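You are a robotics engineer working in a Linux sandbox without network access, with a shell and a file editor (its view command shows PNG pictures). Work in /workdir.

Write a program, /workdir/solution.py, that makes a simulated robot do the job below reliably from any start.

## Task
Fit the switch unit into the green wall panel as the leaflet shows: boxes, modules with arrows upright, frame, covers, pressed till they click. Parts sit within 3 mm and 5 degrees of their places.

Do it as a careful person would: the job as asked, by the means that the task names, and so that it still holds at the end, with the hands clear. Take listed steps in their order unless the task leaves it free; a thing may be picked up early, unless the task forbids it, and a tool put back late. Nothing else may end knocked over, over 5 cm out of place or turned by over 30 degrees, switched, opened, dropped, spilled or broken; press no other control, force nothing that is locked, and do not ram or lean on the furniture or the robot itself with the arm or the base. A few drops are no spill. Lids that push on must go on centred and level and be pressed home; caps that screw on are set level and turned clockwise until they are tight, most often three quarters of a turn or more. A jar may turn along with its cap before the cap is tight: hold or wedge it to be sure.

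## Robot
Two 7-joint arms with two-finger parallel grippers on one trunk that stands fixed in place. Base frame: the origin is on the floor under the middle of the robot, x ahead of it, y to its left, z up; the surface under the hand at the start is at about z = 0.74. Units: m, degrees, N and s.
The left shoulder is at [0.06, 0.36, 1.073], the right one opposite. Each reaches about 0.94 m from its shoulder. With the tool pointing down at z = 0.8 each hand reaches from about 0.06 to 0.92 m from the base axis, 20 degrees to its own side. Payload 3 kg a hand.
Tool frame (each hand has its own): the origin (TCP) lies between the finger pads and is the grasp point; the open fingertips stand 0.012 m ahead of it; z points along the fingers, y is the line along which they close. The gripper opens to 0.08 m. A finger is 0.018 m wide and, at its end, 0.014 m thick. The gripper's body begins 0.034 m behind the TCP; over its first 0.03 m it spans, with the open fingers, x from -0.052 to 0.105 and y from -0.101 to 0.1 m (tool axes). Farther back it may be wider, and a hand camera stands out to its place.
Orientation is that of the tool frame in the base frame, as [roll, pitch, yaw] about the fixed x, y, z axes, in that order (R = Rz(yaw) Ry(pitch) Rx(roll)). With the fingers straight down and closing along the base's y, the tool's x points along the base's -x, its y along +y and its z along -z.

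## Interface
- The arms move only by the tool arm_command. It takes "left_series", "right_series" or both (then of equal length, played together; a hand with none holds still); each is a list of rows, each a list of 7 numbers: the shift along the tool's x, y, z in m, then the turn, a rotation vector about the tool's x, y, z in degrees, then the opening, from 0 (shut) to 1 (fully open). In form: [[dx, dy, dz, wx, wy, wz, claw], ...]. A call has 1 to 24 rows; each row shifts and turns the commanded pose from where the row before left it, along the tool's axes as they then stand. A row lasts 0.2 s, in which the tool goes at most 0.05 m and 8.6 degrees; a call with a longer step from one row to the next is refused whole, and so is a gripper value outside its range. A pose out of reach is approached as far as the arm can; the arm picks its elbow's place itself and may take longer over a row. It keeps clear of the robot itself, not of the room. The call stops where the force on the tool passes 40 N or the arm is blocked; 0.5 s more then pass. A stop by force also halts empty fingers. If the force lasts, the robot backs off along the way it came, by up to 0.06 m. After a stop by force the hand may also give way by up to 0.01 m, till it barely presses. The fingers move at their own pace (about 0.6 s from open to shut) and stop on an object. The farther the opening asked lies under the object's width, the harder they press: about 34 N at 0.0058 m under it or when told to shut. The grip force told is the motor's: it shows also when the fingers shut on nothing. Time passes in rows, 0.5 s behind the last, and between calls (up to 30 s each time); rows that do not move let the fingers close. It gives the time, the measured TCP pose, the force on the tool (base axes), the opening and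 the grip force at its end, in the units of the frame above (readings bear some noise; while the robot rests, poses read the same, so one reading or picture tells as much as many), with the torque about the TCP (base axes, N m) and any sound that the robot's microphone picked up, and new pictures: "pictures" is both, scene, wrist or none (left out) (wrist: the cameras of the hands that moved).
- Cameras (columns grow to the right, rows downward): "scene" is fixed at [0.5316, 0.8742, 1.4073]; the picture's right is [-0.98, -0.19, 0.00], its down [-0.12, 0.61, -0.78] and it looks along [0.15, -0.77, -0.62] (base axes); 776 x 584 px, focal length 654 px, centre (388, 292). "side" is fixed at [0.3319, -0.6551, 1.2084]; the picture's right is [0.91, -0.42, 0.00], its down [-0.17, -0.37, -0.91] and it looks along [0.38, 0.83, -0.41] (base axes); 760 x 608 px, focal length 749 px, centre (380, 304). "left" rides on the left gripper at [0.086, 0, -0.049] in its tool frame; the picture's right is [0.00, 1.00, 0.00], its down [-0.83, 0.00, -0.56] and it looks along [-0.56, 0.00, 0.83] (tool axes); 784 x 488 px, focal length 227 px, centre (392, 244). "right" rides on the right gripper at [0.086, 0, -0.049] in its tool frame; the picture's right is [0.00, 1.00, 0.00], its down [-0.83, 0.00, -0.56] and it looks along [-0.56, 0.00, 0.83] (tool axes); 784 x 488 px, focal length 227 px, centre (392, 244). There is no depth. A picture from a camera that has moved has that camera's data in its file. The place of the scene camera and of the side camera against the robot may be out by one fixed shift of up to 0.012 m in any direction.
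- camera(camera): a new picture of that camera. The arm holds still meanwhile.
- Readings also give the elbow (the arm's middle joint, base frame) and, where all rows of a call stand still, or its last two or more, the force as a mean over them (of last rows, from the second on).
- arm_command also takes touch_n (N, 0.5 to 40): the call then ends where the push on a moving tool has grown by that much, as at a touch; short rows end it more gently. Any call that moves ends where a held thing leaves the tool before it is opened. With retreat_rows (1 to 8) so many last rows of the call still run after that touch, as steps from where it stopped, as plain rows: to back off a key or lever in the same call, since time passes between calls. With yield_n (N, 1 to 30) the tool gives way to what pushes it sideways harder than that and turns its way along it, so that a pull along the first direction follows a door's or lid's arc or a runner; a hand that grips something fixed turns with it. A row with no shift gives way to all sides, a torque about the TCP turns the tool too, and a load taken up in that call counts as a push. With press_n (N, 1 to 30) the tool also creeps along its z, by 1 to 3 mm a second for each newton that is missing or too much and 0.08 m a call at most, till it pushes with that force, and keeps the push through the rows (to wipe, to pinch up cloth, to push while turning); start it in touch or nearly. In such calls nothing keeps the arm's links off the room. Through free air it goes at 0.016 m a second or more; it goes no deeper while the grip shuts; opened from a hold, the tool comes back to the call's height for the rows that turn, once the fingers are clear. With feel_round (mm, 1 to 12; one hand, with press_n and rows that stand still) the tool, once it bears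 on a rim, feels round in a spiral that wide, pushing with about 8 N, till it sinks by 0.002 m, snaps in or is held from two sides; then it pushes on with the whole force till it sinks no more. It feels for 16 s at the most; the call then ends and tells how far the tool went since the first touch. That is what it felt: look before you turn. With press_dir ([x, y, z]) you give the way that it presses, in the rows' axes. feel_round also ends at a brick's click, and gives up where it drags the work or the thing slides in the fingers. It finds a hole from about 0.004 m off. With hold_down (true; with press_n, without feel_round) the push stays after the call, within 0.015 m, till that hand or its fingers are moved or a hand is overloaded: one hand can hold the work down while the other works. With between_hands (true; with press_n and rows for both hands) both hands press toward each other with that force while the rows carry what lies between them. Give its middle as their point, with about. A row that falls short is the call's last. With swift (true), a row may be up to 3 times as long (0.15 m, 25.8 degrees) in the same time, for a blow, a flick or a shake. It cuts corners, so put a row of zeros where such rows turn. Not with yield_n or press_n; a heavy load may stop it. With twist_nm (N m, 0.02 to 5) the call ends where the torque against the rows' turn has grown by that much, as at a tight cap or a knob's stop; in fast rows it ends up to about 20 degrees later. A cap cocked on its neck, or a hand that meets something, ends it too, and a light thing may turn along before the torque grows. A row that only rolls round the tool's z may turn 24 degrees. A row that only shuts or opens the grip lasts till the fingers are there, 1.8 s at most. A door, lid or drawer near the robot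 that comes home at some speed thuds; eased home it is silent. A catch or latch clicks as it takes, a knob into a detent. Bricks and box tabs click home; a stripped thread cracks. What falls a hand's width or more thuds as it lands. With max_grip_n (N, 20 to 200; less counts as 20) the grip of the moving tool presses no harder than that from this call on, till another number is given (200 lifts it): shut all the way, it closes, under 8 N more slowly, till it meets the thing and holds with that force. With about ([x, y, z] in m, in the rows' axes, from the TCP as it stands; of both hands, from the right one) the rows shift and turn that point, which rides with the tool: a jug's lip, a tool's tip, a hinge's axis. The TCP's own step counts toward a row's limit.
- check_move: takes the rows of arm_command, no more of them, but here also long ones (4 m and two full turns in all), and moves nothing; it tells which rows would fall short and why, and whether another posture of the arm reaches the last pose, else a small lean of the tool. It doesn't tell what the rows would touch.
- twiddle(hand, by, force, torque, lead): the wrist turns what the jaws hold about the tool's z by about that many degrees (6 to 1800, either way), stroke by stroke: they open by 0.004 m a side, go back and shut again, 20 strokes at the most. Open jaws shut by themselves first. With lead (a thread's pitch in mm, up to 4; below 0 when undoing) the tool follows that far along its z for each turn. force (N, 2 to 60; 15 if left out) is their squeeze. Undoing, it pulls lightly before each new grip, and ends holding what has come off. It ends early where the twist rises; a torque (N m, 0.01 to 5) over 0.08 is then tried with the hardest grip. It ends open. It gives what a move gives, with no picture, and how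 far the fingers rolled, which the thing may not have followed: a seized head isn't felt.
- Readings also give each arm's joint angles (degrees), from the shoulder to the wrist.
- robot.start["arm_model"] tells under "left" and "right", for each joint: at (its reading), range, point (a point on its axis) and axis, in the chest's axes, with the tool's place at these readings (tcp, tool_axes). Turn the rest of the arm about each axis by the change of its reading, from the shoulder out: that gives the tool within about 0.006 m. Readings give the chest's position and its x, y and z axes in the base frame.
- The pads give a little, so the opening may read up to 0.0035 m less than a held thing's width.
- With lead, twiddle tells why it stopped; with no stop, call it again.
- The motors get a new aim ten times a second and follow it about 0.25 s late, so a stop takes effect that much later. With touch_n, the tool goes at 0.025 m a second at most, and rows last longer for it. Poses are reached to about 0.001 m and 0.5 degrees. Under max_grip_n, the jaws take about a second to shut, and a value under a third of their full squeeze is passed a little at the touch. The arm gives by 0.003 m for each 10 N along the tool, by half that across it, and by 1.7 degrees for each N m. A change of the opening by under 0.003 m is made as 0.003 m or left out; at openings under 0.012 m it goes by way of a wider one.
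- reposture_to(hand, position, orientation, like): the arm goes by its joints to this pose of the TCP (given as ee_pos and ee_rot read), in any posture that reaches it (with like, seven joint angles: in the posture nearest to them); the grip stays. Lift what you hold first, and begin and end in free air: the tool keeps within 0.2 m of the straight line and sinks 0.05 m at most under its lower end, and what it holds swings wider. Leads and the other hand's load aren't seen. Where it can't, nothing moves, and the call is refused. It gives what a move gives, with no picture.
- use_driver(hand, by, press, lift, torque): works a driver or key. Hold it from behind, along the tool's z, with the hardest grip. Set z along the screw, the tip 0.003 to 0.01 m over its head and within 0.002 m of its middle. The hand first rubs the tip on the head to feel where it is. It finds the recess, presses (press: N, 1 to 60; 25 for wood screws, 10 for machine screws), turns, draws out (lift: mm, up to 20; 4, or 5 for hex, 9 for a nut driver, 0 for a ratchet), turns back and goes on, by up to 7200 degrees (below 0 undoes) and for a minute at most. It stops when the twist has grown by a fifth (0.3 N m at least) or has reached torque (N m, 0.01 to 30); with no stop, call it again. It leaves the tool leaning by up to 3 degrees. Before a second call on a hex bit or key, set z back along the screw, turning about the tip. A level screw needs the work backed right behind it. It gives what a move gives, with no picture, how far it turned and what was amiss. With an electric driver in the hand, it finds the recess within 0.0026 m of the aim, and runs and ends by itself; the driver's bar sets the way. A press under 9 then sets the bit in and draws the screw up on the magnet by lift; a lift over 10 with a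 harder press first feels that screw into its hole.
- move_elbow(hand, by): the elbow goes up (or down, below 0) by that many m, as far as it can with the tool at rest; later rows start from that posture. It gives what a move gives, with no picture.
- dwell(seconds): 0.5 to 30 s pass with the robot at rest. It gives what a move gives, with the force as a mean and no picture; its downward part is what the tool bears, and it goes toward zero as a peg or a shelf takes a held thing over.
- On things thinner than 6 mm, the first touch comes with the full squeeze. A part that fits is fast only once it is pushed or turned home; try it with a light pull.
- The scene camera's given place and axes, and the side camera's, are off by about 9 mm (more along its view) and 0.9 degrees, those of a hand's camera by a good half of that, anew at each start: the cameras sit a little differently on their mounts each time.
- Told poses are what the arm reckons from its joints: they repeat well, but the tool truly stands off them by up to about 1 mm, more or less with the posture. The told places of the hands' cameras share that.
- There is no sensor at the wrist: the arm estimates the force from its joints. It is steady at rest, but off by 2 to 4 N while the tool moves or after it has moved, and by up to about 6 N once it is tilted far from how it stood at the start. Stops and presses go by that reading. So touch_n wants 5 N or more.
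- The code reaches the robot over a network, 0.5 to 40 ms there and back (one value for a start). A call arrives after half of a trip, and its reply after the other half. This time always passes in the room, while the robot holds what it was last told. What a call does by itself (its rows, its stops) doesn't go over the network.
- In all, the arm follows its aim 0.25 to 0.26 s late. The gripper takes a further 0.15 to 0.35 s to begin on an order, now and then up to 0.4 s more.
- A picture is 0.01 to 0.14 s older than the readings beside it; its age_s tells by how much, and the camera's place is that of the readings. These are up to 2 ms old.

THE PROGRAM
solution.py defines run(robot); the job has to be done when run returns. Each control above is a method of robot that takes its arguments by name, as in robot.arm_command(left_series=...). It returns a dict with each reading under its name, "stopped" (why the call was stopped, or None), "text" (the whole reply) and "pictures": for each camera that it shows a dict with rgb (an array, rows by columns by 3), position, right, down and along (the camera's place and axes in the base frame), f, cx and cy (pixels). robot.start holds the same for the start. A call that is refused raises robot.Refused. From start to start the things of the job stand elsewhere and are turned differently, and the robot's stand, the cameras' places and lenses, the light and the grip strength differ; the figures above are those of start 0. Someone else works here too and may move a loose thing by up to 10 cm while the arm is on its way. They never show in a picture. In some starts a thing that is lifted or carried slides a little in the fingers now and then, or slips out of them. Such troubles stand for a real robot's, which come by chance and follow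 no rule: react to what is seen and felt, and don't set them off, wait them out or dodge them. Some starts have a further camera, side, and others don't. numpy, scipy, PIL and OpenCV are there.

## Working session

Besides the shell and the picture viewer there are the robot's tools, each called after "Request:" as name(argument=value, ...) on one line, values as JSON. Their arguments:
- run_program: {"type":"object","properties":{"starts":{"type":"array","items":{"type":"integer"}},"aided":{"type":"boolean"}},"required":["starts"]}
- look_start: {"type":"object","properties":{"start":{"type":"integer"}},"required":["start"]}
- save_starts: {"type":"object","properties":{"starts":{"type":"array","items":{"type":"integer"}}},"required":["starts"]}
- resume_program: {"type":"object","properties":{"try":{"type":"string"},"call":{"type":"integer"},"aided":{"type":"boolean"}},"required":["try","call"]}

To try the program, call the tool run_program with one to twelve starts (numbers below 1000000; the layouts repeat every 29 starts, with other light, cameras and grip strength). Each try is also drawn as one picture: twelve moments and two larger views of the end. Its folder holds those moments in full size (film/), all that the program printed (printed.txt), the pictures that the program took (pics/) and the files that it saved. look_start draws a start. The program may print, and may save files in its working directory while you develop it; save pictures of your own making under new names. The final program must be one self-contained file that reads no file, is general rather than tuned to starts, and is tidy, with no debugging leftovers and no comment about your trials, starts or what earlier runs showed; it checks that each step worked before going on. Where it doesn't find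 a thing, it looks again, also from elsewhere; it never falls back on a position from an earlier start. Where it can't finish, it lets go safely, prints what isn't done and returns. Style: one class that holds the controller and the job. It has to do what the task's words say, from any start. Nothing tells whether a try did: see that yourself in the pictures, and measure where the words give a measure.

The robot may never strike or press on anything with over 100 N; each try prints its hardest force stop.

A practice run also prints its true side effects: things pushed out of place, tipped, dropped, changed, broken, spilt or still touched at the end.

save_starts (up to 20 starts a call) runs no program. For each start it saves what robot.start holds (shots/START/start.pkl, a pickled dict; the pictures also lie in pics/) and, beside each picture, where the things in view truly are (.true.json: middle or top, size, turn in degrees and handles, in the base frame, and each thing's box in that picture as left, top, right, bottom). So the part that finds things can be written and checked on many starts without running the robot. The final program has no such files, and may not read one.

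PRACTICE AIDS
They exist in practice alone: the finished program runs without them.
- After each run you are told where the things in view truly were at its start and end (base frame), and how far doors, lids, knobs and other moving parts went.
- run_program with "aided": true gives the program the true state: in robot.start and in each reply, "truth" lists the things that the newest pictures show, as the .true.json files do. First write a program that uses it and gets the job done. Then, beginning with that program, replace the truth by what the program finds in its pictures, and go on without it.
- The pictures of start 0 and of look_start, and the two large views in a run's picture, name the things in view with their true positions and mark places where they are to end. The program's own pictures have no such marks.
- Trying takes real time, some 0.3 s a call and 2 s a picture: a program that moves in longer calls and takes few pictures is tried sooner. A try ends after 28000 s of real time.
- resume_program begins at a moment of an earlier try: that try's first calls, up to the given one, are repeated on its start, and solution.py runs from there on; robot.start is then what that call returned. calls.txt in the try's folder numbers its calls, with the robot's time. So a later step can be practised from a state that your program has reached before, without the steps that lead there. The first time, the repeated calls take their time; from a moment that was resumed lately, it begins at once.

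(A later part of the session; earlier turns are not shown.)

```bash
cd /workdir && ls && cmp solution.py dev/sol.py && echo same && wc -l solution.py src/*.py && ls runs | tail -30 && cat runs/044_start4038/printed.txt && ls runs/044_start4038 && ls runs/044_start4038/pics | wc -l
```

```text
dev
pics
runs
shots
solution.py
src
src_bak1
src_bak2
src_bak3
src_bak4
start0
view
same
  1442 solution.py
   319 src/1_head.py
   155 src/2_motion.py
   300 src/3_vision.py
   159 src/4_survey.py
   135 src/5_plan.py
   260 src/6_job.py
   114 src/7_run.py
  2884 total
042_start4007
042_start4022
042_start5010
042_start5011
042_start5012
042_start5013
043_start4025
043_start4026
043_start4027
043_start4028
043_start4029
043_start4030
043_start4031
043_start4032
043_start4033
043_start4034
043_start4035
043_start4036
044_start4037
044_start4038
044_start4039
044_start4040
044_start4041
044_start4042
044_start4043
044_start4044
044_start4045
044_start4046
044_start4047
044_start4048
Trying again: the frame has slipped out of the fingers.
Trying again: there is no way to take the upturned frame.
Trying again: there is no way to take the frame.
Trying again: there is no way to take the frame.
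Trying again: there is no way to take the frame.
Trying again: there is no way to take the frame.
Trying again: there is no way to take the frame.
Trying again: there is no way to take the frame.
Stopped: the frame could not be fitted. Not done: frame, socket cover, rocker cover, knob cover.
calls.txt
film
film.png
pics
printed.txt
solution.py
134
```

```bash
cd /workdir && cat src/1_head.py src/2_*.py
```

```text
"""Fit the switch unit into the wall panel: boxes, modules, frame, covers.

Lengths are in millimetres and angles in degrees; poses are 4 x 4 matrices.
In a part's own frame x points up the wall (along a module's arrow) and z out of it.
"""
from collections import Counter
from contextlib import suppress
from itertools import islice, product
from types import SimpleNamespace as Record

import cv2
import numpy as np
from numpy.linalg import inv, norm
from scipy.spatial.transform import Rotation


# ---------------------------------------------------------------- geometry

def shift(x=0.0, y=0.0, z=0.0):
    pose = np.eye(4)
    pose[:3, 3] = x, y, z
    return pose


def turn(x=0.0, y=0.0, z=0.0):
    """The pose that turns by a rotation vector."""
    pose = np.eye(4)
    pose[:3, :3] = cv2.Rodrigues(np.radians([float(x), float(y), float(z)]))[0]
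    return pose


def twist(vector):
    return shift(*vector[:3]) @ turn(*vector[3:6])


def untwist(pose):
    return np.r_[pose[:3, 3], Rotation.from_matrix(pose[:3, :3]).as_rotvec(degrees=True)]


def apply(pose, points):
    """Points (n, 3) under one pose, or under each of a stack of poses."""
    return points @ np.swapaxes(pose[..., :3, :3], -1, -2) + pose[..., None, :3, 3]


def angle(a, b):
    return np.degrees(np.arccos(np.clip(a @ b / norm(a) / norm(b), -1, 1)))


def wrap(degrees):
    return (degrees + 180) % 360 - 180


def heading(pose):
    """How far a part or a hand is turned about the vertical."""
    return np.degrees(np.arctan2(-pose[0, 1], pose[1, 1]))


def level(pose):
    return shift(*pose[:3, 3]) @ turn(z=heading(pose))


def best_of(results):
    """The (merit, ...) with the highest merit."""
    return max(results, key=lambda result: result[0])


def grid(xs, ys, zs):
    return np.array(list(product(xs, ys, zs)), float)


def outline(corners, z, step=4.5):
    """Samples (point, tangent) along the sides of a level polygon."""
    corners, rows = np.array(corners, float), []
    for a, b in zip(corners, np.roll(corners, -1, axis=0)):
        count = max(1, round(norm(b - a) / step))
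        rows += [[*(a + (b - a) * (i + 1) / (count + 1)), z, *(b - a) / norm(b - a), 0] for i in range(count)]
    return np.array(rows)


def rectangle(a, b, z, x=0.0, y=0.0, step=4.5):
    return outline([(x + a, y + b), (x - a, y + b), (x - a, y - b), (x + a, y - b)], z, step)


def circle(radius, z, x=0.0, y=0.0):
    t = np.linspace(0, 2 * np.pi, max(8, round(radius * 1.5)), endpoint=False)
    return np.c_[x + radius * np.cos(t), y + radius * np.sin(t), 0 * t + z, -np.sin(t), np.cos(t), 0 * t]


def octagon(half, z):
    t = np.radians(np.arange(22.5, 360, 45))
    return outline(half / np.cos(t[0]) * np.c_[np.cos(t), np.sin(t)], z)


def cuboid(low, high):
    """A convex solid is a table of faces: outward normal, distance from the origin."""
    return np.r_[np.c_[np.eye(3), high], np.c_[-np.eye(3), -np.array(low, float)]]


def prism(half, low, high, sides=4, bevel=None):
    """A regular upright solid whose sides stand at a distance from its axis; a bevel (width, height) trims its top."""
    t = np.linspace(0, 2 * np.pi, sides, endpoint=False)
    faces = [np.c_[np.cos(t), np.sin(t), 0 * t, 0 * t + half], [[0, 0, 1, high], [0, 0, -1, -low]]]
    if bevel:
        slope = bevel[0] / bevel[1]
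        faces.append((faces[0] + (0, 0, slope, slope * (high - bevel[1]))) / np.hypot(1, slope))
    return np.vstack(faces)


def move_edges(pose, edges):
    return np.c_[apply(pose, edges[:, :3]), edges[:, 3:] @ pose[:3, :3].T]


def move_solids(pose, solids):
    normals = [solid[:, :3] @ pose[:3, :3].T for solid in solids]
    return [np.c_[n, solid[:, 3] + n @ pose[:3, 3]] for n, solid in zip(normals, solids)]


def hidden(points, eye, solids):
    """Which points have one of the solids between them and the eye."""
    covered = np.zeros(len(points), bool)
    for solid in solids:
        rate = (eye - points) @ solid[:, :3].T + 1e-9
        cut = (solid[:, 3] - 0.15 - points @ solid[:, :3].T) / rate
        covered |= np.where(rate < 0, cut, 0).max(1).clip(0) < np.where(rate > 0, cut, 1).min(1)
    return covered


def gaps(points, solids):
    """For each point a lower bound of its distance from the solids; negative inside one."""
    faces, starts = np.vstack(solids), np.cumsum([0] + [len(solid) for solid in solids[:-1]])
    return np.maximum.reduceat(points.reshape(-1, 3) @ faces[:, :3].T - faces[:, 3], starts, axis=1).min(1)


def clearance(points, solids):
    return gaps(points, solids).min() if len(solids) else np.inf


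# ---------------------------------------------------------------- the kit

PITCH = 71.0        # between the panel's holes
HOLES = (PITCH, 0.0, -PITCH)
STAND = 76.0        # the panel's face over the table, with its legs and the board under them


def shape(edges, solids, **facts):
    """What a camera sees of a part (edges), what fills space (solids), and how it is handled.

    half, low, high: its extent;  seat: its origin's height over the panel when it is home;
    width, tip: the gap between the fingers and the height of their tips when it is held;
    gapes: the openings to come with and to let go with;  landing: the height over the panel of what the tips meet;
    turns: the turns about z that leave it the same;  entry: how far over its seat it first meets the unit;
    stops: the heights over its seat at which it is lined up on its way in;  proud: the most that may be pressed away;
    lean: how far the hand may lean with a firm hold;  holds: the turns and the places along y at which it is taken;
    period: the turn after which its outline repeats.
    """
    xs, ys = (np.linspace(-half - 8, half + 8, min(int(half / 3.5) + 4, 36)) for half in facts["half"])
    facts = {"holds": list(product((0, 90, 180, 270), [0])), "period": 90, **facts}
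    return Record(edges=np.vstack(edges), solids=solids, field=grid(xs, ys, [0]), **facts)


def module_shape(*prints):
    slots = [rectangle(1.5, 4.5, 0, x=s * 29.8) for s in (1, -1)] + [rectangle(4.5, 1.5, 0, y=s * 29.8) for s in (1, -1)]
    edges = [rectangle(35.2, 35.2, 0), rectangle(21.2, 21.2, 0), rectangle(21.2, 21.2, 9), *slots]
    if prints:
        edges += [rectangle(19, 19, 12), outline([(17.7, 0), (11.9, 4.6), (11.9, -4.6)], 12, 3), *prints]
    solids = [prism(35.2, -1.5, 0), prism(21.2, 0, 12, bevel=(2.2, 3)), prism(27, -28, -1.5, 8)]
    return shape(edges, solids, family="module", half=(35.2, 35.2), low=-28, high=12, seat=2.2,
                 width=42.4, tip=1.0, gapes=(62, 50), landing=0, turns=(0,), entry=27, stops=(31, 5), proud=20, lean=30)


def cover_shape(edges, solids, high, turns):
    return shape([rectangle(27.5, 27.5, z, step=step) for z, step in ((0, 4.5), (-2.2, 9), (-12, 4.5))] + edges,
                 [prism(27.5, -12, 0), *solids], family="cover", half=(27.5, 27.5), low=-12, high=high,
                 seat=17.5, width=55.0, tip=-7.5, gapes=(70, 62), landing=11.6, turns=turns,
                 entry=11, stops=(15, 9.5), proud=3.5, lean=15)


def rocker_shape():
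    key = shift(z=4.1) @ turn(y=-3.5)
    edges = np.vstack([rectangle(24, 24, 0, step=6), rectangle(1.5, 6, 0, x=-16.8, step=3)])
    return cover_shape([move_edges(key, edges)], move_solids(key, [prism(24, -6, 0)]), 5.5, (0,))


def frame_shape():
    edges, solids = [rectangle(40.1, 111.1, 0), rectangle(40.1, 111.1, -9, step=9)], []
    for y in HOLES:
        edges += [rectangle(28.4, 28.4, 0, y=y, step=6), rectangle(22.1, 22.1, -7, y=y, step=6)]
    for half, top in ((28.4, 0), (22.1, -7)):
        solids += [cuboid((half, -111.1, -9), (40.1, 111.1, top)), cuboid((-40.1, -111.1, -9), (-half, 111.1, top))]
        bars = [(-111.1, -PITCH - half), (half - PITCH, -half), (half, PITCH - half), (PITCH + half, 111.1)]
        solids += [cuboid((-40.1, a, -9), (40.1, b, top)) for a, b in bars]
    return shape(edges, solids, family="frame", half=(40.1, 111.1), low=-9, high=0, seat=12.0,
                 width=14.2, tip=-6.0, gapes=(26, 24), landing=15, turns=(0, 180), entry=12, stops=(16,), proud=9, lean=30,
                 holds=list(product((0, 180), (-PITCH / 2, PITCH / 2))), period=180)


def leaflet_shape():
    """A sheet that leans back on its stand; the origin is on the table under its middle."""
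    sheet = shape([rectangle(148.5, 210, 0, step=10)], [cuboid((-149, -210, -120), (149, 210, 0))], half=(148.5, 210))
    pose = shift(z=133) @ turn(y=-63)
    return Record(edges=move_edges(pose, sheet.edges), solids=move_solids(pose, sheet.solids),
                  field=apply(pose, sheet.field), family="leaflet")


SHAPES = {
    "panel": shape([rectangle(60, 150, 0), rectangle(60, 150, -12.2)] + [circle(34.2, 0, y=y) for y in HOLES]
                   + [circle(3.75, 0, x, y) for x in (40.1, -40.1) for y in (133.4, -133.4)],
                   [cuboid((-60, -150, -64), (60, 150, 0))], family="panel", half=(60, 150), low=-64, high=0),
    "leaflet": leaflet_shape(),
    "box": shape([circle(35.25, 0), circle(31.3, 0)],
                 [prism(35.1, -1.5, 0, 24), prism(33.2, -47, -1.5, 24)], family="box", half=(35.3, 35.3),
                 low=-47, high=0, seat=0.8, width=66.6, tip=-23.0, gapes=(80, 80), landing=4.5,
                 turns=tuple(range(0, 360, 30)), entry=46, stops=(50,), proud=20, lean=30,
                 holds=list(product(range(0, 360, 30), [0])), period=10),
    "module": module_shape(),
    "switch module": module_shape(rectangle(8.3, 7.4, 12, x=1.0)),
    "dimmer module": module_shape(circle(7.4, 12, x=1.1), circle(2.95, 12, x=1.1)),
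    "socket module": module_shape(circle(2.2, 12, y=9.6), circle(2.2, 12, y=-9.6)),
    "frame": frame_shape(),
    "cover": cover_shape([], [], 0, (0,)),
    "rocker cover": rocker_shape(),
    "knob cover": cover_shape([circle(16.4, 11.8)], [prism(16.3, 0, 11.8, 24)], 12, (0, 90, 180, 270)),
    "socket cover": cover_shape([circle(23.5, 6.6), circle(19.3, 6.6), *(circle(2.55, 0.5, y=y) for y in (9.5, -9.5))],
                                [prism(23.4, 0, 0.5, 24)], 7, (0, 180)),
}


def tipped_shape(family, own, edges, **facts):
    """A part that lies on its face or its side, as a shape with z up; own is the part's frame in it."""
    model = SHAPES[family]
    facts = {"half": model.half, "holds": model.holds, "period": model.period, "turns": model.turns, "lean": 10, **facts}
    return shape([move_edges(own, np.vstack(edges))], move_solids(own, model.solids),
                 family=family, own=own, seat=0, landing=-np.inf, **facts)


def fallen_shape(family, own, edges, **facts):
    return tipped_shape(family, own, edges, low=-34, high=35, tip=-8.0, gapes=(80, 80),
                        holds=[(0, 0), (180, 0)], period=360, turns=(0,), lean=40, **facts)


BOX_ALL_ROUND = [SHAPES["box"].edges, circle(31, -47)]
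MODULE_ALL_ROUND = [SHAPES["module"].edges, rectangle(35.2, 35.2, -1.5, step=9), octagon(22.5, -28)]
TIPPED = {
    "upturned box": tipped_shape("box", shift(z=-47) @ turn(y=180), BOX_ALL_ROUND,
                                 low=-47, high=0, width=64.0, tip=-20.0, gapes=(80, 80)),
    "upturned module": tipped_shape("module", shift(z=-1.5) @ turn(y=180), MODULE_ALL_ROUND,
                                    low=-13.5, high=26.5, width=56.0, tip=8.0, gapes=(74, 66)),
    "upturned frame": tipped_shape("frame", shift(z=-9) @ turn(y=180),
                                   [rectangle(40.1, 111.1, -9), rectangle(40.1, 111.1, 0, step=9)]
                                   + [rectangle(22.1, 22.1, -9, y=y) for y in HOLES],
                                   low=-9, high=0, width=26.8, tip=-6.0, gapes=(40, 36)),
    "upturned cover": tipped_shape("cover", shift(z=-12) @ turn(y=180),
                                   [rectangle(27.5, 27.5, z) for z in (0, -12)] + [rectangle(22.5, 22.5, -12)],
                                   low=-20, high=0, width=55.0, tip=-7.0, gapes=(70, 62)),
    "fallen box": fallen_shape("box", shift(x=13) @ turn(y=90), BOX_ALL_ROUND, width=66.0),
    "fallen module": fallen_shape("module", turn(y=72), MODULE_ALL_ROUND, width=70.4),
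}
SHAPES.update(TIPPED)

# Where the frame lies on its rests, the fingers can reach right through it for a firmer hold.
RAISED_FRAME = Record(**{**vars(SHAPES["frame"]), "width": 26.8, "tip": -14.5, "gapes": (36, 33), "stops": (23,)})

# The leaflet's steps: each part with the place of its hole along the panel.
STEPS = [("box", 0.0), ("box", PITCH), ("box", -PITCH),
         ("dimmer module", 0.0), ("switch module", PITCH), ("socket module", -PITCH),
         ("frame", 0.0),
         ("socket cover", -PITCH), ("rocker cover", PITCH), ("knob cover", 0.0)]


# ---------------------------------------------------------------- the robot

HANDS = ("left", "right")
OTHER = {"left": "right", "right": "left"}
SIDE = {"left": 1.0, "right": -1.0}
TABLE = 740.0               # about the table's height, till the panel has been measured
UP = np.array([0.0, 0.0, 1.0])
DOWN = turn(y=180)                                            # fingers down, closing along y
CAMERA = shift(86, 0, -49) @ turn(y=-34.2) @ turn(z=90)       # a hand's camera as drawn, in the tool's frame
FINGERTIP = 12.0
WRIST = (207.0, 88.0)       # from the TCP to the wrist's middle: back along the tool, then across it
ARM = 719.0                 # the longest stretch from the shoulder to the wrist
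ROLL = (-209.0, 119.0)      # range of the last joint
BODY = np.vstack([grid(np.linspace(-32, 32, 5), np.linspace(-102, 102, 15), [-34]),
                  grid([-34, 0, 34], [-102, -70, 70, 102], [-60, -95]),
                  grid([-52, 52], [-40, 0, 40], [-50, -95, -140, -200]),
                  grid([0], [-55, 55], [-140, -200]),
                  grid([62, 85, 108], [-24, 0, 24], [-34, -75])])

PARK = (390.0, 430.0, 1100.0)
MEETING = (440.0, 0.0, 950.0)     # where one hand passes a part to the other


def stance(yaw=0.0, lean=0.0):
    """A hand that points down, turned about the vertical and leaned so that its camera rises."""
    return turn(z=yaw) @ DOWN @ turn(y=lean)


def meeting(hand, yaw, tilt, distance):
    """A hand on its own side of the meeting place, tilted from pointing down toward the other."""
    return shift(*MEETING) @ shift(y=SIDE[hand] * distance) @ turn(x=-SIDE[hand] * tilt) @ stance(SIDE[hand] * yaw)


def lowest_edge(lean):
    """The middle of the fingertips' lowest edge in the frame of a leaning tool, as a pose."""
    return shift(-9 * np.sign(lean), 0, FINGERTIP)


def fingers(opening):
    rows = [grid([-9, 0, 9], side * (opening / 2 + np.array(offsets)), zs) for side in (1, -1)
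            for offsets, zs in (([0, 7, 14], [12, 3]), ([2, 20], [-8]), ([2, 28], [-22]))]
    return np.vstack(rows)


# Spreads (x, y, z, then turns) that a fit allows about its first guess.
FREE = (30, 30, 30, 30, 30, 30)
# How many pixels each round of a fit looks for an edge, when it starts from near and from farther off.
REACHES = ((3, 2, 2, 1.5), (6, 4, 3, 2, 2, 1.5), (13, 9, 6, 4, 3, 2, 1.5))
CELL = 3.0                  # of a picture laid flat
PRESS = 33.0                # N: the hardest push on a part that has to click


class Trouble(Exception):
    """A step did not go as it should."""


class Fitter:
    """Controls both arms and does the job."""

    def __init__(self, robot):
        self.robot, self.reply, self.troubles = robot, robot.start, (Trouble, robot.Refused)
        self.aim = {hand: self.tool(hand) for hand in HANDS}      # the commanded poses
        self.claw = {hand: 80.0 for hand in HANDS}
        self.mount = {hand: CAMERA for hand in HANDS}
        self.parked = {hand: False for hand in HANDS}
        self.table, self.wood = TABLE, {}
        self.view = self.panel = self.leaflet = self.held = None
        self.loose, self.fitted, self.todo = [], [], list(STEPS)
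        self.upset = set()                                        # families of which a part may have tipped over
        self.tried, self.hand, self.clicks, self.popped = Counter(), "left", 0, False

    # ------------------------------------------------------------ readings and moves

    def tool(self, hand):
        pose = shift(*1000 * np.array(self.reply[hand + "_ee_pos"]))
        pose[:3, :3] = Rotation.from_euler("xyz", self.reply[hand + "_ee_rot"], degrees=True).as_matrix()
        return pose

    def opening(self, hand):
        return 1000 * self.reply[hand + "_opening"]

    def force(self, hand):
        return np.array(self.reply[hand + "_force"])

    def shoulder(self, hand):
        offset = np.array([60, 360 * SIDE[hand], 0])
        return 1000 * np.array(self.robot.start["chest position"]) + offset

    def bearing(self, hand, pose):
        x, y = (pose[:3, 3] - self.shoulder(hand))[:2]
        return np.degrees(np.arctan2(y, x))

    def roll(self, hand, pose):
        """About where the last joint stands at a pose."""
        middle = np.mean(ROLL)
        return wrap(SIDE[hand] * (heading(pose) - self.bearing(hand, pose)) - middle) + middle

    def slack(self, hand, pose):
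        """How far a pose lies within the arm's stretch and the last joint's range."""
        wrist = pose[:3, 3] - WRIST[0] * pose[:3, 2] - self.shoulder(hand)
        along = wrist @ pose[:3, 2]
        across = norm(wrist - along * pose[:3, 2])
        roll = self.roll(hand, pose)
        return min(ARM - np.hypot(along, across - WRIST[1]), roll - ROLL[0] - 8, ROLL[1] - 8 - roll)

    def path(self, hand, start, goal, step=40.0):
        """Poses a row apart on the straight way to a goal, yawing the way that the last joint allows."""
        yaws = [self.bearing(hand, pose) + SIDE[hand] * self.roll(hand, pose) for pose in (start, goal)]
        yaw = yaws[1] - yaws[0] if max(abs(start[2, 1]), abs(goal[2, 1])) < 0.6 else 0.0
        tilt = untwist(inv(start) @ turn(z=-yaw) @ goal)[3:]
        way = goal[:3, 3] - start[:3, 3]
        count = int(max(norm(way) / step, (abs(yaw) + norm(tilt)) / 8)) + 1
        poses = []
        for share in np.arange(1, count + 1) / count:
            poses.append(turn(z=share * yaw) @ start @ turn(*share * tilt))
            poses[-1][:3, 3] = start[:3, 3] + share * way
        return poses

    def send(self, hand, poses, look=False, **options):
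        """Run through poses; returns why the arm was stopped, or None."""
        poses = list(poses) + [poses[-1]] * look
        while poses:
            part, poses, start = poses[:24], poses[24:], self.aim[hand]
            steps = [untwist(inv(a) @ b) for a, b in zip([start, *part], part)]
            rows = [[*(step[:3] / 1000).tolist(), *step[3:].tolist(), self.claw[hand] / 80] for step in steps]
            pictures = {"pictures": "wrist"} if look and not poses else {}
            self.reply = self.robot.arm_command(**{hand + "_series": rows}, **options, **pictures)
            self.aim[hand] = part[-1]
            heard = self.reply["text"].partition("heard")[2].split("\n")[0]
            self.clicks += heard.count("snap") + heard.count("click") - heard.count("pop")
            self.popped |= "pop" in heard
            if self.reply["stopped"]:
                self.aim[hand] = self.tool(hand)
                return self.reply["stopped"]
        if look:
            self.keep_view(hand, self.reply["pictures"][hand])
        return None

    def move(self, hand, *goals, step=40.0, look=False, **options):
        """Go through free air by way of the goals."""
        poses = [self.aim[hand]]
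        for goal in goals:
            if goal is goals[-1] or not np.allclose(goal, poses[-1]):
                poses += self.path(hand, poses[-1], goal, step)
        stopped = self.send(hand, poses[1:], look, **options)
        if stopped:
            raise Trouble(f"the {hand} hand was stopped: {stopped}")
        miss = untwist(inv(self.aim[hand]) @ self.tool(hand))
        if norm(miss[:3]) > 6 or norm(miss[3:]) > 3:
            if norm(self.force(hand)) < 8:
                self.aim[hand] = self.tool(hand)
            raise Trouble(f"the {hand} hand fell short of its goal")
        self.aim[hand] = self.aim[hand] @ twist(miss / 2)

    def swing(self, hand, yaw, tilt, distance):
        """Go by the joints to a pose at the meeting place, with the elbow high and the forearm rolled by the tilt."""
        pose = meeting(hand, yaw, tilt, distance)
        joints = [0, 10, 15, 145, 1.15 * tilt, 65, yaw - 0.8 * tilt]
        angles = Rotation.from_matrix(pose[:3, :3]).as_euler("xyz", degrees=True)
        self.reply = self.robot.reposture_to(hand=hand, position=(pose[:3, 3] / 1000).tolist(),
                                             orientation=angles.tolist(), like=joints)
        self.aim[hand], self.parked[hand] = self.tool(hand), False
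        if self.reply["stopped"]:
            raise Trouble(f"the {hand} hand was stopped: {self.reply['stopped']}")

    def toward(self, hand, goal):
        """The command that brings the tool from where it reads to a goal close by."""
        return self.aim[hand] @ inv(self.tool(hand)) @ goal

    def settle(self, hand, goal):
        """Bring the tool exactly to a goal close by, going by its readings."""
        self.move(hand, self.toward(hand, goal), step=4)
        for _ in range(3):
            miss = untwist(inv(self.tool(hand)) @ goal)
            if norm(miss[:3]) > 0.4 or norm(miss[3:]) > 0.35:
                self.move(hand, self.aim[hand] @ twist(0.6 * miss))

    def feel(self, hand, goal):
        """Go slowly to a goal, or till the hand touches something; returns how far from the goal it ends."""
        self.send(hand, self.path(hand, self.aim[hand], self.toward(hand, goal), 5), touch_n=6)
        return norm(self.tool(hand)[:3, 3] - goal[:3, 3])

    def push(self, hand, limit):
        """Press down by small steps, giving way sideways, till something clicks or the force reaches the limit."""
        for _ in range(24):
            force = self.force(hand)
            if self.clicks > 0 or norm(force) > limit:
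                return
            aside = 0.12 * force[:2] * (norm(force[:2]) > 5)
            if self.send(hand, [shift(*aside, -np.clip((limit - force[2]) / 6, 1, 2.5)) @ self.aim[hand]]):
                return

    def rise(self, hand, height, look=False):
        self.move(hand, shift(z=self.tool(hand)[2, 3] - self.aim[hand][2, 3] + height) @ self.aim[hand], step=15, look=look)

    def grip(self, hand, width):
        if width != self.claw[hand]:
            self.claw[hand] = width
            self.send(hand, [self.aim[hand]] * 2)

    def look(self, hand):
        if self.send(hand, [self.aim[hand]], look=True):
            raise Trouble(f"the {hand} hand could not hold still")
        return self.view
```

```bash
cd /workdir && cat src/3_*.py
```

```text
    # ------------------------------------------------------------ pictures

    def keep_view(self, hand, picture):
        """Store a hand's picture with the pose it was taken from and its colours relative to the wood."""
        rgb = np.asarray(picture["rgb"], np.float32)
        logs = np.log(cv2.GaussianBlur(rgb, (0, 0), 0.7) + 4)
        tone = np.dstack([logs[..., 0] - logs[..., 1], logs[..., 2] - logs[..., 1], logs[..., 1]])
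        some = tone[::4, ::4].reshape(-1, 3)
        warm = some[(abs(some[:, 0] - 0.22) < 0.16) & (abs(some[:, 1] + 0.42) < 0.2) & (some[:, 2] > 4)]
        if len(warm) > 2000 or hand not in self.wood:
            self.wood[hand] = np.median(warm, axis=0) if len(warm) else np.array([0.21, -0.38, 4.9])
        self.view = Record(hand=hand, tool=self.tool(hand), opening=self.opening(hand), held=self.held,
                           image=np.log(rgb + 40), tone=(tone - self.wood[hand]).astype(np.float32), maps=None,
                           f=picture["f"], centre=np.array([picture["cx"], picture["cy"]]) - 0.5)
        return self.view

    def eye(self, view):
        return view.tool @ self.mount[view.hand]

    def project(self, view, points):
        """Pixels of points in the base frame, and whether each lies in the picture."""
        local = apply(inv(self.eye(view)), points)
        pixels = local[..., :2] / np.maximum(local[..., 2:], 1.0) * view.f + view.centre
        inside = (local[..., 2] > 15) & ((pixels > 4) & (pixels < np.array(view.image.shape[1::-1]) - 5)).all(-1)
        return pixels, inside

    @staticmethod
    def sample(image, pixels, method=cv2.INTER_LINEAR):
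        flat = pixels.reshape(-1, 2).clip(-9, 9999).astype(np.float32)
        block = np.resize(flat, (len(flat) // 1000 + 1, 1000, 2))
        values = cv2.remap(image, block, None, method, borderMode=cv2.BORDER_REPLICATE)
        return values.reshape(-1, image.shape[2])[:len(flat)].reshape(*pixels.shape[:-1], image.shape[2])

    def tones(self, view, points):
        """Redness, blueness and brightness (logarithms, against the wood) at points in the base frame."""
        return np.moveaxis(self.sample(view.tone, self.project(view, points)[0]), -1, 0)

    @staticmethod
    def in_hand(view):
        """The solids of the hand that a picture shows, in the base frame."""
        solids = [cuboid((-40, -110, -110), (34, 110, -33))]
        for side in (1, -1):
            for inner, outer, back, front in ((-1, 15, -14, 13.5), (1, 29, -40, -6)):
                ys = sorted(side * (view.opening / 2 + offset) for offset in (inner, outer))
                solids.append(cuboid((-11, ys[0], back), (11.5, ys[1], front)))
        return move_solids(view.tool, solids)

    def seen(self, view, points, solids=()):
        return self.project(view, points)[1] & ~hidden(points, self.eye(view)[:3, 3], [*solids, *self.in_hand(view)])

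    def visible_edges(self, view, model, pose, others):
        solids = [*move_solids(pose, model.solids), *others]
        return model.edges[self.seen(view, apply(pose, model.edges[:, :3]), solids)]

    def normals(self, view, edges, poses):
        """Pixels of edge samples, the picture's direction across each edge, and whether they are in view."""
        pixels, inside = self.project(view, apply(poses, edges[:, :3]))
        along = self.project(view, apply(poses, edges[:, :3] + 0.1 * edges[:, 3:]))[0] - pixels
        along /= norm(along, axis=-1, keepdims=True) + 1e-9
        return pixels, along[..., ::-1] * (1, -1), inside

    def trace(self, view, edges, pose, reach):
        """For each edge sample: its normal, the signed way in pixels to the picture's edge, and that edge's weight."""
        pixels, normal, inside = self.normals(view, edges, pose)
        steps = np.arange(-reach - 1, reach + 1.1, 0.5)
        line = pixels[:, None] + steps[:, None] * normal[:, None]
        beside = normal[:, None, ::-1] * (0.8, -0.8)
        profile = self.sample(view.image, np.array([line - beside, line, line + beside]), cv2.INTER_CUBIC).mean(0)
        change = np.exp(profile[:, 3:]) - np.exp(profile[:, :-3])
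        change /= np.exp(profile).mean((1, 2))[:, None, None]
        grey = change.mean(-1, keepdims=True)
        slope, steps = norm(grey + 2 * (change - grey), axis=-1), steps[:-3] + 0.75
        before, here, after = slope[:, :-2], slope[:, 1:-1], slope[:, 2:]
        merit = ((here >= before) & (here > after)) * np.sqrt(here) * np.exp(-(steps[1:-1] / reach) ** 2)
        rows, best = np.arange(len(edges)), merit.argmax(1)
        a, b, c = before[rows, best], here[rows, best], after[rows, best]
        way = steps[1:-1][best] + 0.25 * np.clip((a - c) / np.minimum(a - 2 * b + c, -1e-6), -2, 2)
        return normal, way, (merit[rows, best] > 0) * inside * np.clip((b - 0.04) / 0.12, 0, 1)

    def rates(self, view, pose, points, normal):
        """How many pixels each sample moves across its edge per unit twist of the pose that carries it."""
        to_eye = inv(self.eye(view)) @ pose
        local = apply(to_eye, points)
        push = np.c_[normal, -(normal * local[:, :2]).sum(1) / local[:, 2]] * view.f / local[:, 2:]
        own = push @ to_eye[:3, :3]
        return np.c_[own, np.radians(np.cross(points, own))], -np.c_[push, np.radians(np.cross(local, push))]

    def fit(self, views, model, pose, spread=FREE, reaches=(5, 4, 3, 2, 2, 1.5), others=(), calibrate=False):
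        """Draw a model's edges onto those of the pictures; optionally adjust the camera's mount as well."""
        hand, first = views[0].hand, pose
        stiffness = 1 / np.r_[spread, [20, 20, 20, 3, 3, 3] if calibrate else [1e-6] * 6] ** 2
        for number, reach in enumerate(reaches):
            if number % 3 == 0:
                shown = [self.visible_edges(view, model, pose, others) for view in views]
            rows, ways, weights = [np.zeros((0, 12))], [np.zeros(0)], [np.zeros(0)]
            for view, edges in zip(views, shown):
                if len(edges):
                    normal, way, weight = self.trace(view, edges, pose, reach)
                    rows.append(np.hstack(self.rates(view, pose, edges[:, :3], normal)))
                    ways.append(way)
                    weights.append(weight)
            rows, ways, weights = np.vstack(rows), np.concatenate(ways), np.concatenate(weights)
            offset, step = np.r_[untwist(inv(first) @ pose), untwist(inv(CAMERA) @ self.mount[hand])], np.zeros(12)
            offset[6:] *= calibrate
            for scale in (1.0, 0.4, 0.25):
                trusted = rows.T * weights / (1 + ((ways - rows @ step) / (scale * reach)) ** 2)
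                step = np.linalg.solve(trusted @ rows + np.diag(stiffness), trusted @ ways - stiffness * offset)
            pose = pose @ twist(step[:6])
            if calibrate:
                self.mount[hand] = self.mount[hand] @ twist(step[6:])
        return pose

    def match(self, view, model, pose, others=()):
        """The share of a model's visible edges that the picture shows where they should be."""
        edges = self.visible_edges(view, model, pose, others)
        if len(edges) < min(0.2 * len(model.edges), 70):
            return 0.0
        _, way, weight = self.trace(view, edges, pose, 2)
        depth = apply(inv(self.eye(view)) @ pose, edges[:, :3])[:, 2]
        return float(np.mean(weight * np.exp(-(way / np.maximum(0.9, 0.45 * view.f / depth)) ** 2)))

    def lock_on(self, view, model, guess, spread, others=()):
        """The best of the fits that start near to and far from a guess, as its match and its pose."""
        poses = [self.fit([view], model, guess, spread, reaches, others) for reaches in REACHES]
        return best_of((self.match(view, model, pose, others), pose) for pose in poses)

    def maps(self, view):
        """A picture's edge directions (as doubled angles), and the patches that have each family's colours."""
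        if view.maps is None:
            grey = view.image.mean(-1, keepdims=True)
            image = cv2.GaussianBlur(grey + 2 * (view.image - grey), (0, 0), 0.8)
            dx, dy = cv2.Sobel(image, -1, 1, 0, scale=1 / 8), cv2.Sobel(image, -1, 0, 1, scale=1 / 8)
            xx, xy, yy = (dx * dx).sum(-1), (dx * dy).sum(-1), (dy * dy).sum(-1)
            view.maps = {"edges": cv2.GaussianBlur(np.dstack([xx - yy, 2 * xy]) / (xx + yy + 0.004)[..., None], (0, 0), 1.3)}
            red, blue, light = np.moveaxis(view.tone, -1, 0)
            green = (red < -0.2) & (blue < 0.2) & (blue > -0.1) & (light > -0.5)
            azure, scarlet = blue - red > 0.85, (red > 0.3) & (blue > -0.15) | (red > -0.03) & (blue > 0.15)
            plain = (red < -0.03) & (blue > 0.09) & (blue - red > 0.17) & ~green & ~azure
            masks = {"panel": green, "box": red > 0.3, "module": plain | azure | scarlet, "frame": plain, "cover": plain,
                     "leaflet": (red < 0) & (blue > 0.08)}
            for family, mask in masks.items():
                view.maps[family] = cv2.GaussianBlur(mask.astype(np.float32), (0, 0), 0.8)[..., None]
        return view.maps

    def fill(self, view, model, poses, others=()):
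        """For poses close together: the share of a part's colour on its face, and just outside it (bar the fitted frame)."""
        middle = poses[len(poses) // 2]
        points, eye = apply(middle, model.field), self.eye(view)[:3, 3]
        shown = self.seen(view, points, others)
        alike = move_solids(self.frame().pose, [cuboid((-41, -112, -9), (41, 112, 5))]) if self.frame() else []
        outside = ~hidden(1.6 * points - 0.6 * eye, eye, move_solids(middle, model.solids) + alike)[shown]
        within = gaps(model.field[shown] - (0, 0, 0.5), model.solids) < 0
        values = self.sample(self.maps(view)[model.family], self.project(view, apply(poses, model.field[shown]))[0])[..., 0]
        return values @ within / max(within.sum(), 1), values @ outside / max(outside.sum(), 1)

    def search(self, view, model, guesses, offsets, others=()):
        """The likeliest of some guessed poses, each tried at many offsets."""
        best = (-np.inf, guesses[0])
        for guess in guesses:
            edges = self.visible_edges(view, model, guess, others)
            if len(edges):
                poses = np.repeat(guess[None], len(offsets), axis=0)
                poses[:, :3, 3] += offsets @ guess[:3, :3].T
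                pixels, normal, inside = self.normals(view, edges[::len(edges) // 60 + 1], poses)
                doubled = np.stack([normal[..., 0] ** 2 - normal[..., 1] ** 2, 2 * normal[..., 0] * normal[..., 1]], -1)
                contrast = ((self.sample(self.maps(view)["edges"], pixels) * doubled).sum(-1) * inside).mean(-1)
                within, outside = self.fill(view, model, poses, others)
                merit = contrast + within - 0.5 * outside
                best = best_of([best, (merit.max(), poses[merit.argmax()])])
        return best[1]

    def score(self, view, model, pose, others=()):
        within, outside = self.fill(view, model, pose[None], others)
        return self.match(view, model, pose, others) * min(within[0] / 0.8, 1) ** 2 * (1 - 0.6 * outside[0])

    # ------------------------------------------------------------ finding things

    def plan_view(self, view, family, z):
        """A family's colour mask laid flat on the level z around the camera, with the point of each cell."""
        x, y, height = self.eye(view)[:3, 3]
        radius = 1.7 * max(height - z, 30)
        span = np.arange(-radius, radius, CELL)
        points = np.dstack([*np.meshgrid(x + span, y + span, indexing="ij"), np.full((len(span),) * 2, z)])
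        shown = self.seen(view, points.reshape(-1, 3)).reshape(points.shape[:2])
        shown &= norm(points[..., :2] - (x, y), axis=-1) < radius
        return points, self.sample(self.maps(view)[family], self.project(view, points)[0])[..., 0] * shown

    def blobs(self, view, family):
        """Points on the sight lines to patches that have the colour and size of a family of parts."""
        points, mask = self.plan_view(view, family, self.table + 35)
        _, labels, facts, _ = cv2.connectedComponentsWithStats((mask < 0.5).astype(np.uint8))
        mask[facts[labels, cv2.CC_STAT_AREA] < (60 / CELL) ** 2] = 1      # windows and print count as part of a patch
        inner, outer = (cv2.GaussianBlur(mask, (0, 0), SHAPES[family].half[0] / CELL * share) for share in (0.6, 1.4))
        response = inner - outer
        peaks = (response == cv2.dilate(response, np.ones((9, 9)))) & (response > 0.1)
        return points[peaks][np.argsort(-response[peaks])]

    def fit_blob(self, view, kind, point):
        """The best pose of a kind of part near a sight line, and its score: first lying flat, then tilted."""
        models = [SHAPES[name] for name, _ in STEPS[-3:]] if kind == "cover" else [SHAPES[kind]]
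        family, spins = SHAPES[kind].family, range(0, SHAPES[kind].period, 10)
        offsets = grid(range(-16, 17, 4), range(-80, 81, 5) if family == "frame" else range(-16, 17, 4), [0])
        floors, slopes = [self.table + 12 + 8 * (family == "frame"), self.table], [self.table + 8]
        eye, top = self.eye(view)[:3, 3], self.panel.pose[2, 3]
        if clearance((eye + (point - eye) * (top - eye[2]) / (point[2] - eye[2]))[None], self.solids_of(self.panel)) < 30:
            floors += [top + models[0].seat + models[0].low + 3, top + 4]
            slopes += [top + models[0].seat + models[0].low + 9]
        directions = [] if family == "frame" or kind in TIPPED else np.radians(range(0, 360, 60))
        tilts = [(19 * np.cos(t), 19 * np.sin(t)) for t in directions]
        best = (0.0, None)
        for tilt, floor in [*product([(0, 0)], floors), *product(tilts, slopes)]:
            if best[0] > 0.76 or any(tilt) and best[0] < 0.25:
                break
            middle = eye + (point - eye) * (floor - 0.8 * models[0].low - eye[2]) / (point[2] - eye[2])
            guesses = [shift(*middle[:2], floor - models[0].low) @ turn(*tilt) @ turn(z=spin) for spin in spins]
            rough = self.search(view, SHAPES[kind], guesses, offsets)
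            for model in models:
                guesses = [rough @ turn(z=spin) for spin in (-5, -2.5, 0, 2.5, 5)]
                pose = self.search(view, model, guesses, grid(range(-6, 7, 2), range(-6, 7, 2), [0]))
                spread = (10, 10, 5, 12, 12, 20) if any(tilt) else (10, 10, 2, 1, 1, 20)
                pose = self.fit([view], model, pose, spread, (4, 3, 2))
                pose = self.fit([view], model, pose, (10, 10, 10, 12, 12, 20), (3, 2, 1.5))
                best = best_of([best, (self.score(view, model, pose), pose)])
        return best

    def identify(self, view, kind, pose):
        """Tell from its face which part of its family this is; returns it with its arrow along x, or None."""
        def face(spin, xs, ys, z):
            return self.tones(view, apply(pose @ turn(z=spin), grid(xs, ys, [z])))

        def arrow(spin):
            """How well the white print, freed of glare, shows an arrow above and lettering below."""
            x, y = np.mgrid[-18:19, -18:19]
            ink = cv2.morphologyEx(face(spin, x[:, 0], y[0], 12)[2].reshape(x.shape), cv2.MORPH_TOPHAT, np.ones((15, 15)))
            lettering, blank = (ink[(abs(abs(y) - 11) < 5) & (abs(x - middle) < 3)].mean() for middle in (-13, 13.5))
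            return lettering + ink[(abs(y) < 2) & (abs(x - 13.5) < 1)].mean() - 2 * blank

        def mark(spin):
            return np.sort(face(spin, range(-21, -12), range(-6, 7), 3)[0])[-25:].mean()

        def holes(spin):
            def darkest(spin):
                return np.sort(face(spin, range(-3, 4), range(7, 13), 0.5)[2])[:6].mean()
            return (darkest(spin + 90) + darkest(spin + 270) - darkest(spin) - darkest(spin + 180)) / 2

        family = kind if kind.startswith("fallen") else SHAPES[kind].family
        quarters, choices = range(0, 360, 90), [(family, 0, 0.0)]
        if family == "module":
            spin = max(quarters, key=arrow)
            red, blue, _ = face(spin, range(-16, 17, 2), range(-16, 17, 2), 12)
            name = "socket" if np.quantile(red, 0.8) > 0.1 else "dimmer" if np.quantile(blue - red, 0.8) > 0.7 else "switch"
            choices = [(name + " module", spin, 0.0)] * bool(arrow(spin) > 0.15)
        elif family == "cover":
            spin, across = max(quarters, key=mark), max((0, 90), key=holes)
            choices = [("knob cover", 0, 0.0), ("socket cover", across, np.clip(holes(across) - 0.15, -0.1, 0.15))]
            if mark(spin) - np.median([mark(other) for other in quarters]) > 0.2:
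                choices = [("rocker cover", spin, 0.0)]
        if family in self.upset:
            choices.append(("upturned " + family, 0, -0.05))
        parts = []
        for name, spin, bonus in choices:
            fitted = self.fit([view], SHAPES[name], pose @ turn(z=spin), (5, 5, 5, 8, 8, 8), (3, 2, 2, 1.5))
            parts.append((Record(name=name, pose=fitted, score=self.score(view, SHAPES[name], fitted)), bonus))
        return max(parts, key=lambda item: item[0].score + item[1])[0] if parts else None

    def genuine(self, view, part):
        """Tell a part on the unit from a likeness: it hides the edges under it, and a cover is brighter than the frame."""
        edges = self.visible_edges(view, self.unit(), self.panel.pose, ())
        edges = edges[hidden(apply(self.panel.pose, edges[:, :3]), self.eye(view)[:3, 3], self.solids_of(part))]
        if len(edges) > 15 and self.match(view, Record(edges=edges, solids=[]), self.panel.pose) > 0.55:
            return False
        frame = self.frame()
        if not frame or clearance(part.pose[None, :3, 3], self.solids_of(frame)) > 30:
            return True
        y = apply(inv(frame.pose), part.pose[None, :3, 3])[0, 1].clip(-PITCH, PITCH)
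        rim = self.tones(view, apply(part.pose, rectangle(25.5, 25.5, 0)[:, :3]))[2]
        border = self.tones(view, apply(frame.pose, rectangle(32, 32, 0, y=PITCH * round(y / PITCH))[:, :3]))[2]
        return np.median(rim) > np.median(border) + 0.15

    def detect(self, view, families):
        """The loose parts of these families that a picture shows."""
        found, eye = [], self.eye(view)[:3, 3]
        behind = self.solids_of(self.leaflet) if self.leaflet else []
        for family in families:
            tipped = [kind for kind in TIPPED if family in self.upset and family in kind]
            points = self.blobs(view, family)
            around = apply(inv(self.panel.pose @ shift(-100)), points)[:, :2]
            points = points[~hidden(points, eye, behind) & (abs(around) < (440, 520)).all(1)]
            filled = [part.pose[:3, 3] for part in self.fitted if family in part.name]
            seats = [self.seats(name, y)[0][:3, 3] for name, y in self.todo[:1] if family in name]
            for point in [*points[:8], *(seat for seat in seats if self.project(view, seat[None])[1][0])]:
                score, pose, kind = *self.fit_blob(view, family, point), family
                for other in tipped * bool(score < 0.76):
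                    score, pose, kind = best_of([(score, pose, kind), (*self.fit_blob(view, other, point), other)])
                part = self.identify(view, kind, pose) if score > 0.3 else None
                if part and part.score > 0.4 and -12 < part.pose[2, 3] + SHAPES[part.name].low - self.table < 130:
                    apart = all(norm(part.pose[:3, 3] - place) > 25 for place in filled)
                    if apart and self.shows(view, part, 520, 68) and self.genuine(view, part):
                        found.append(part)
        return found
```

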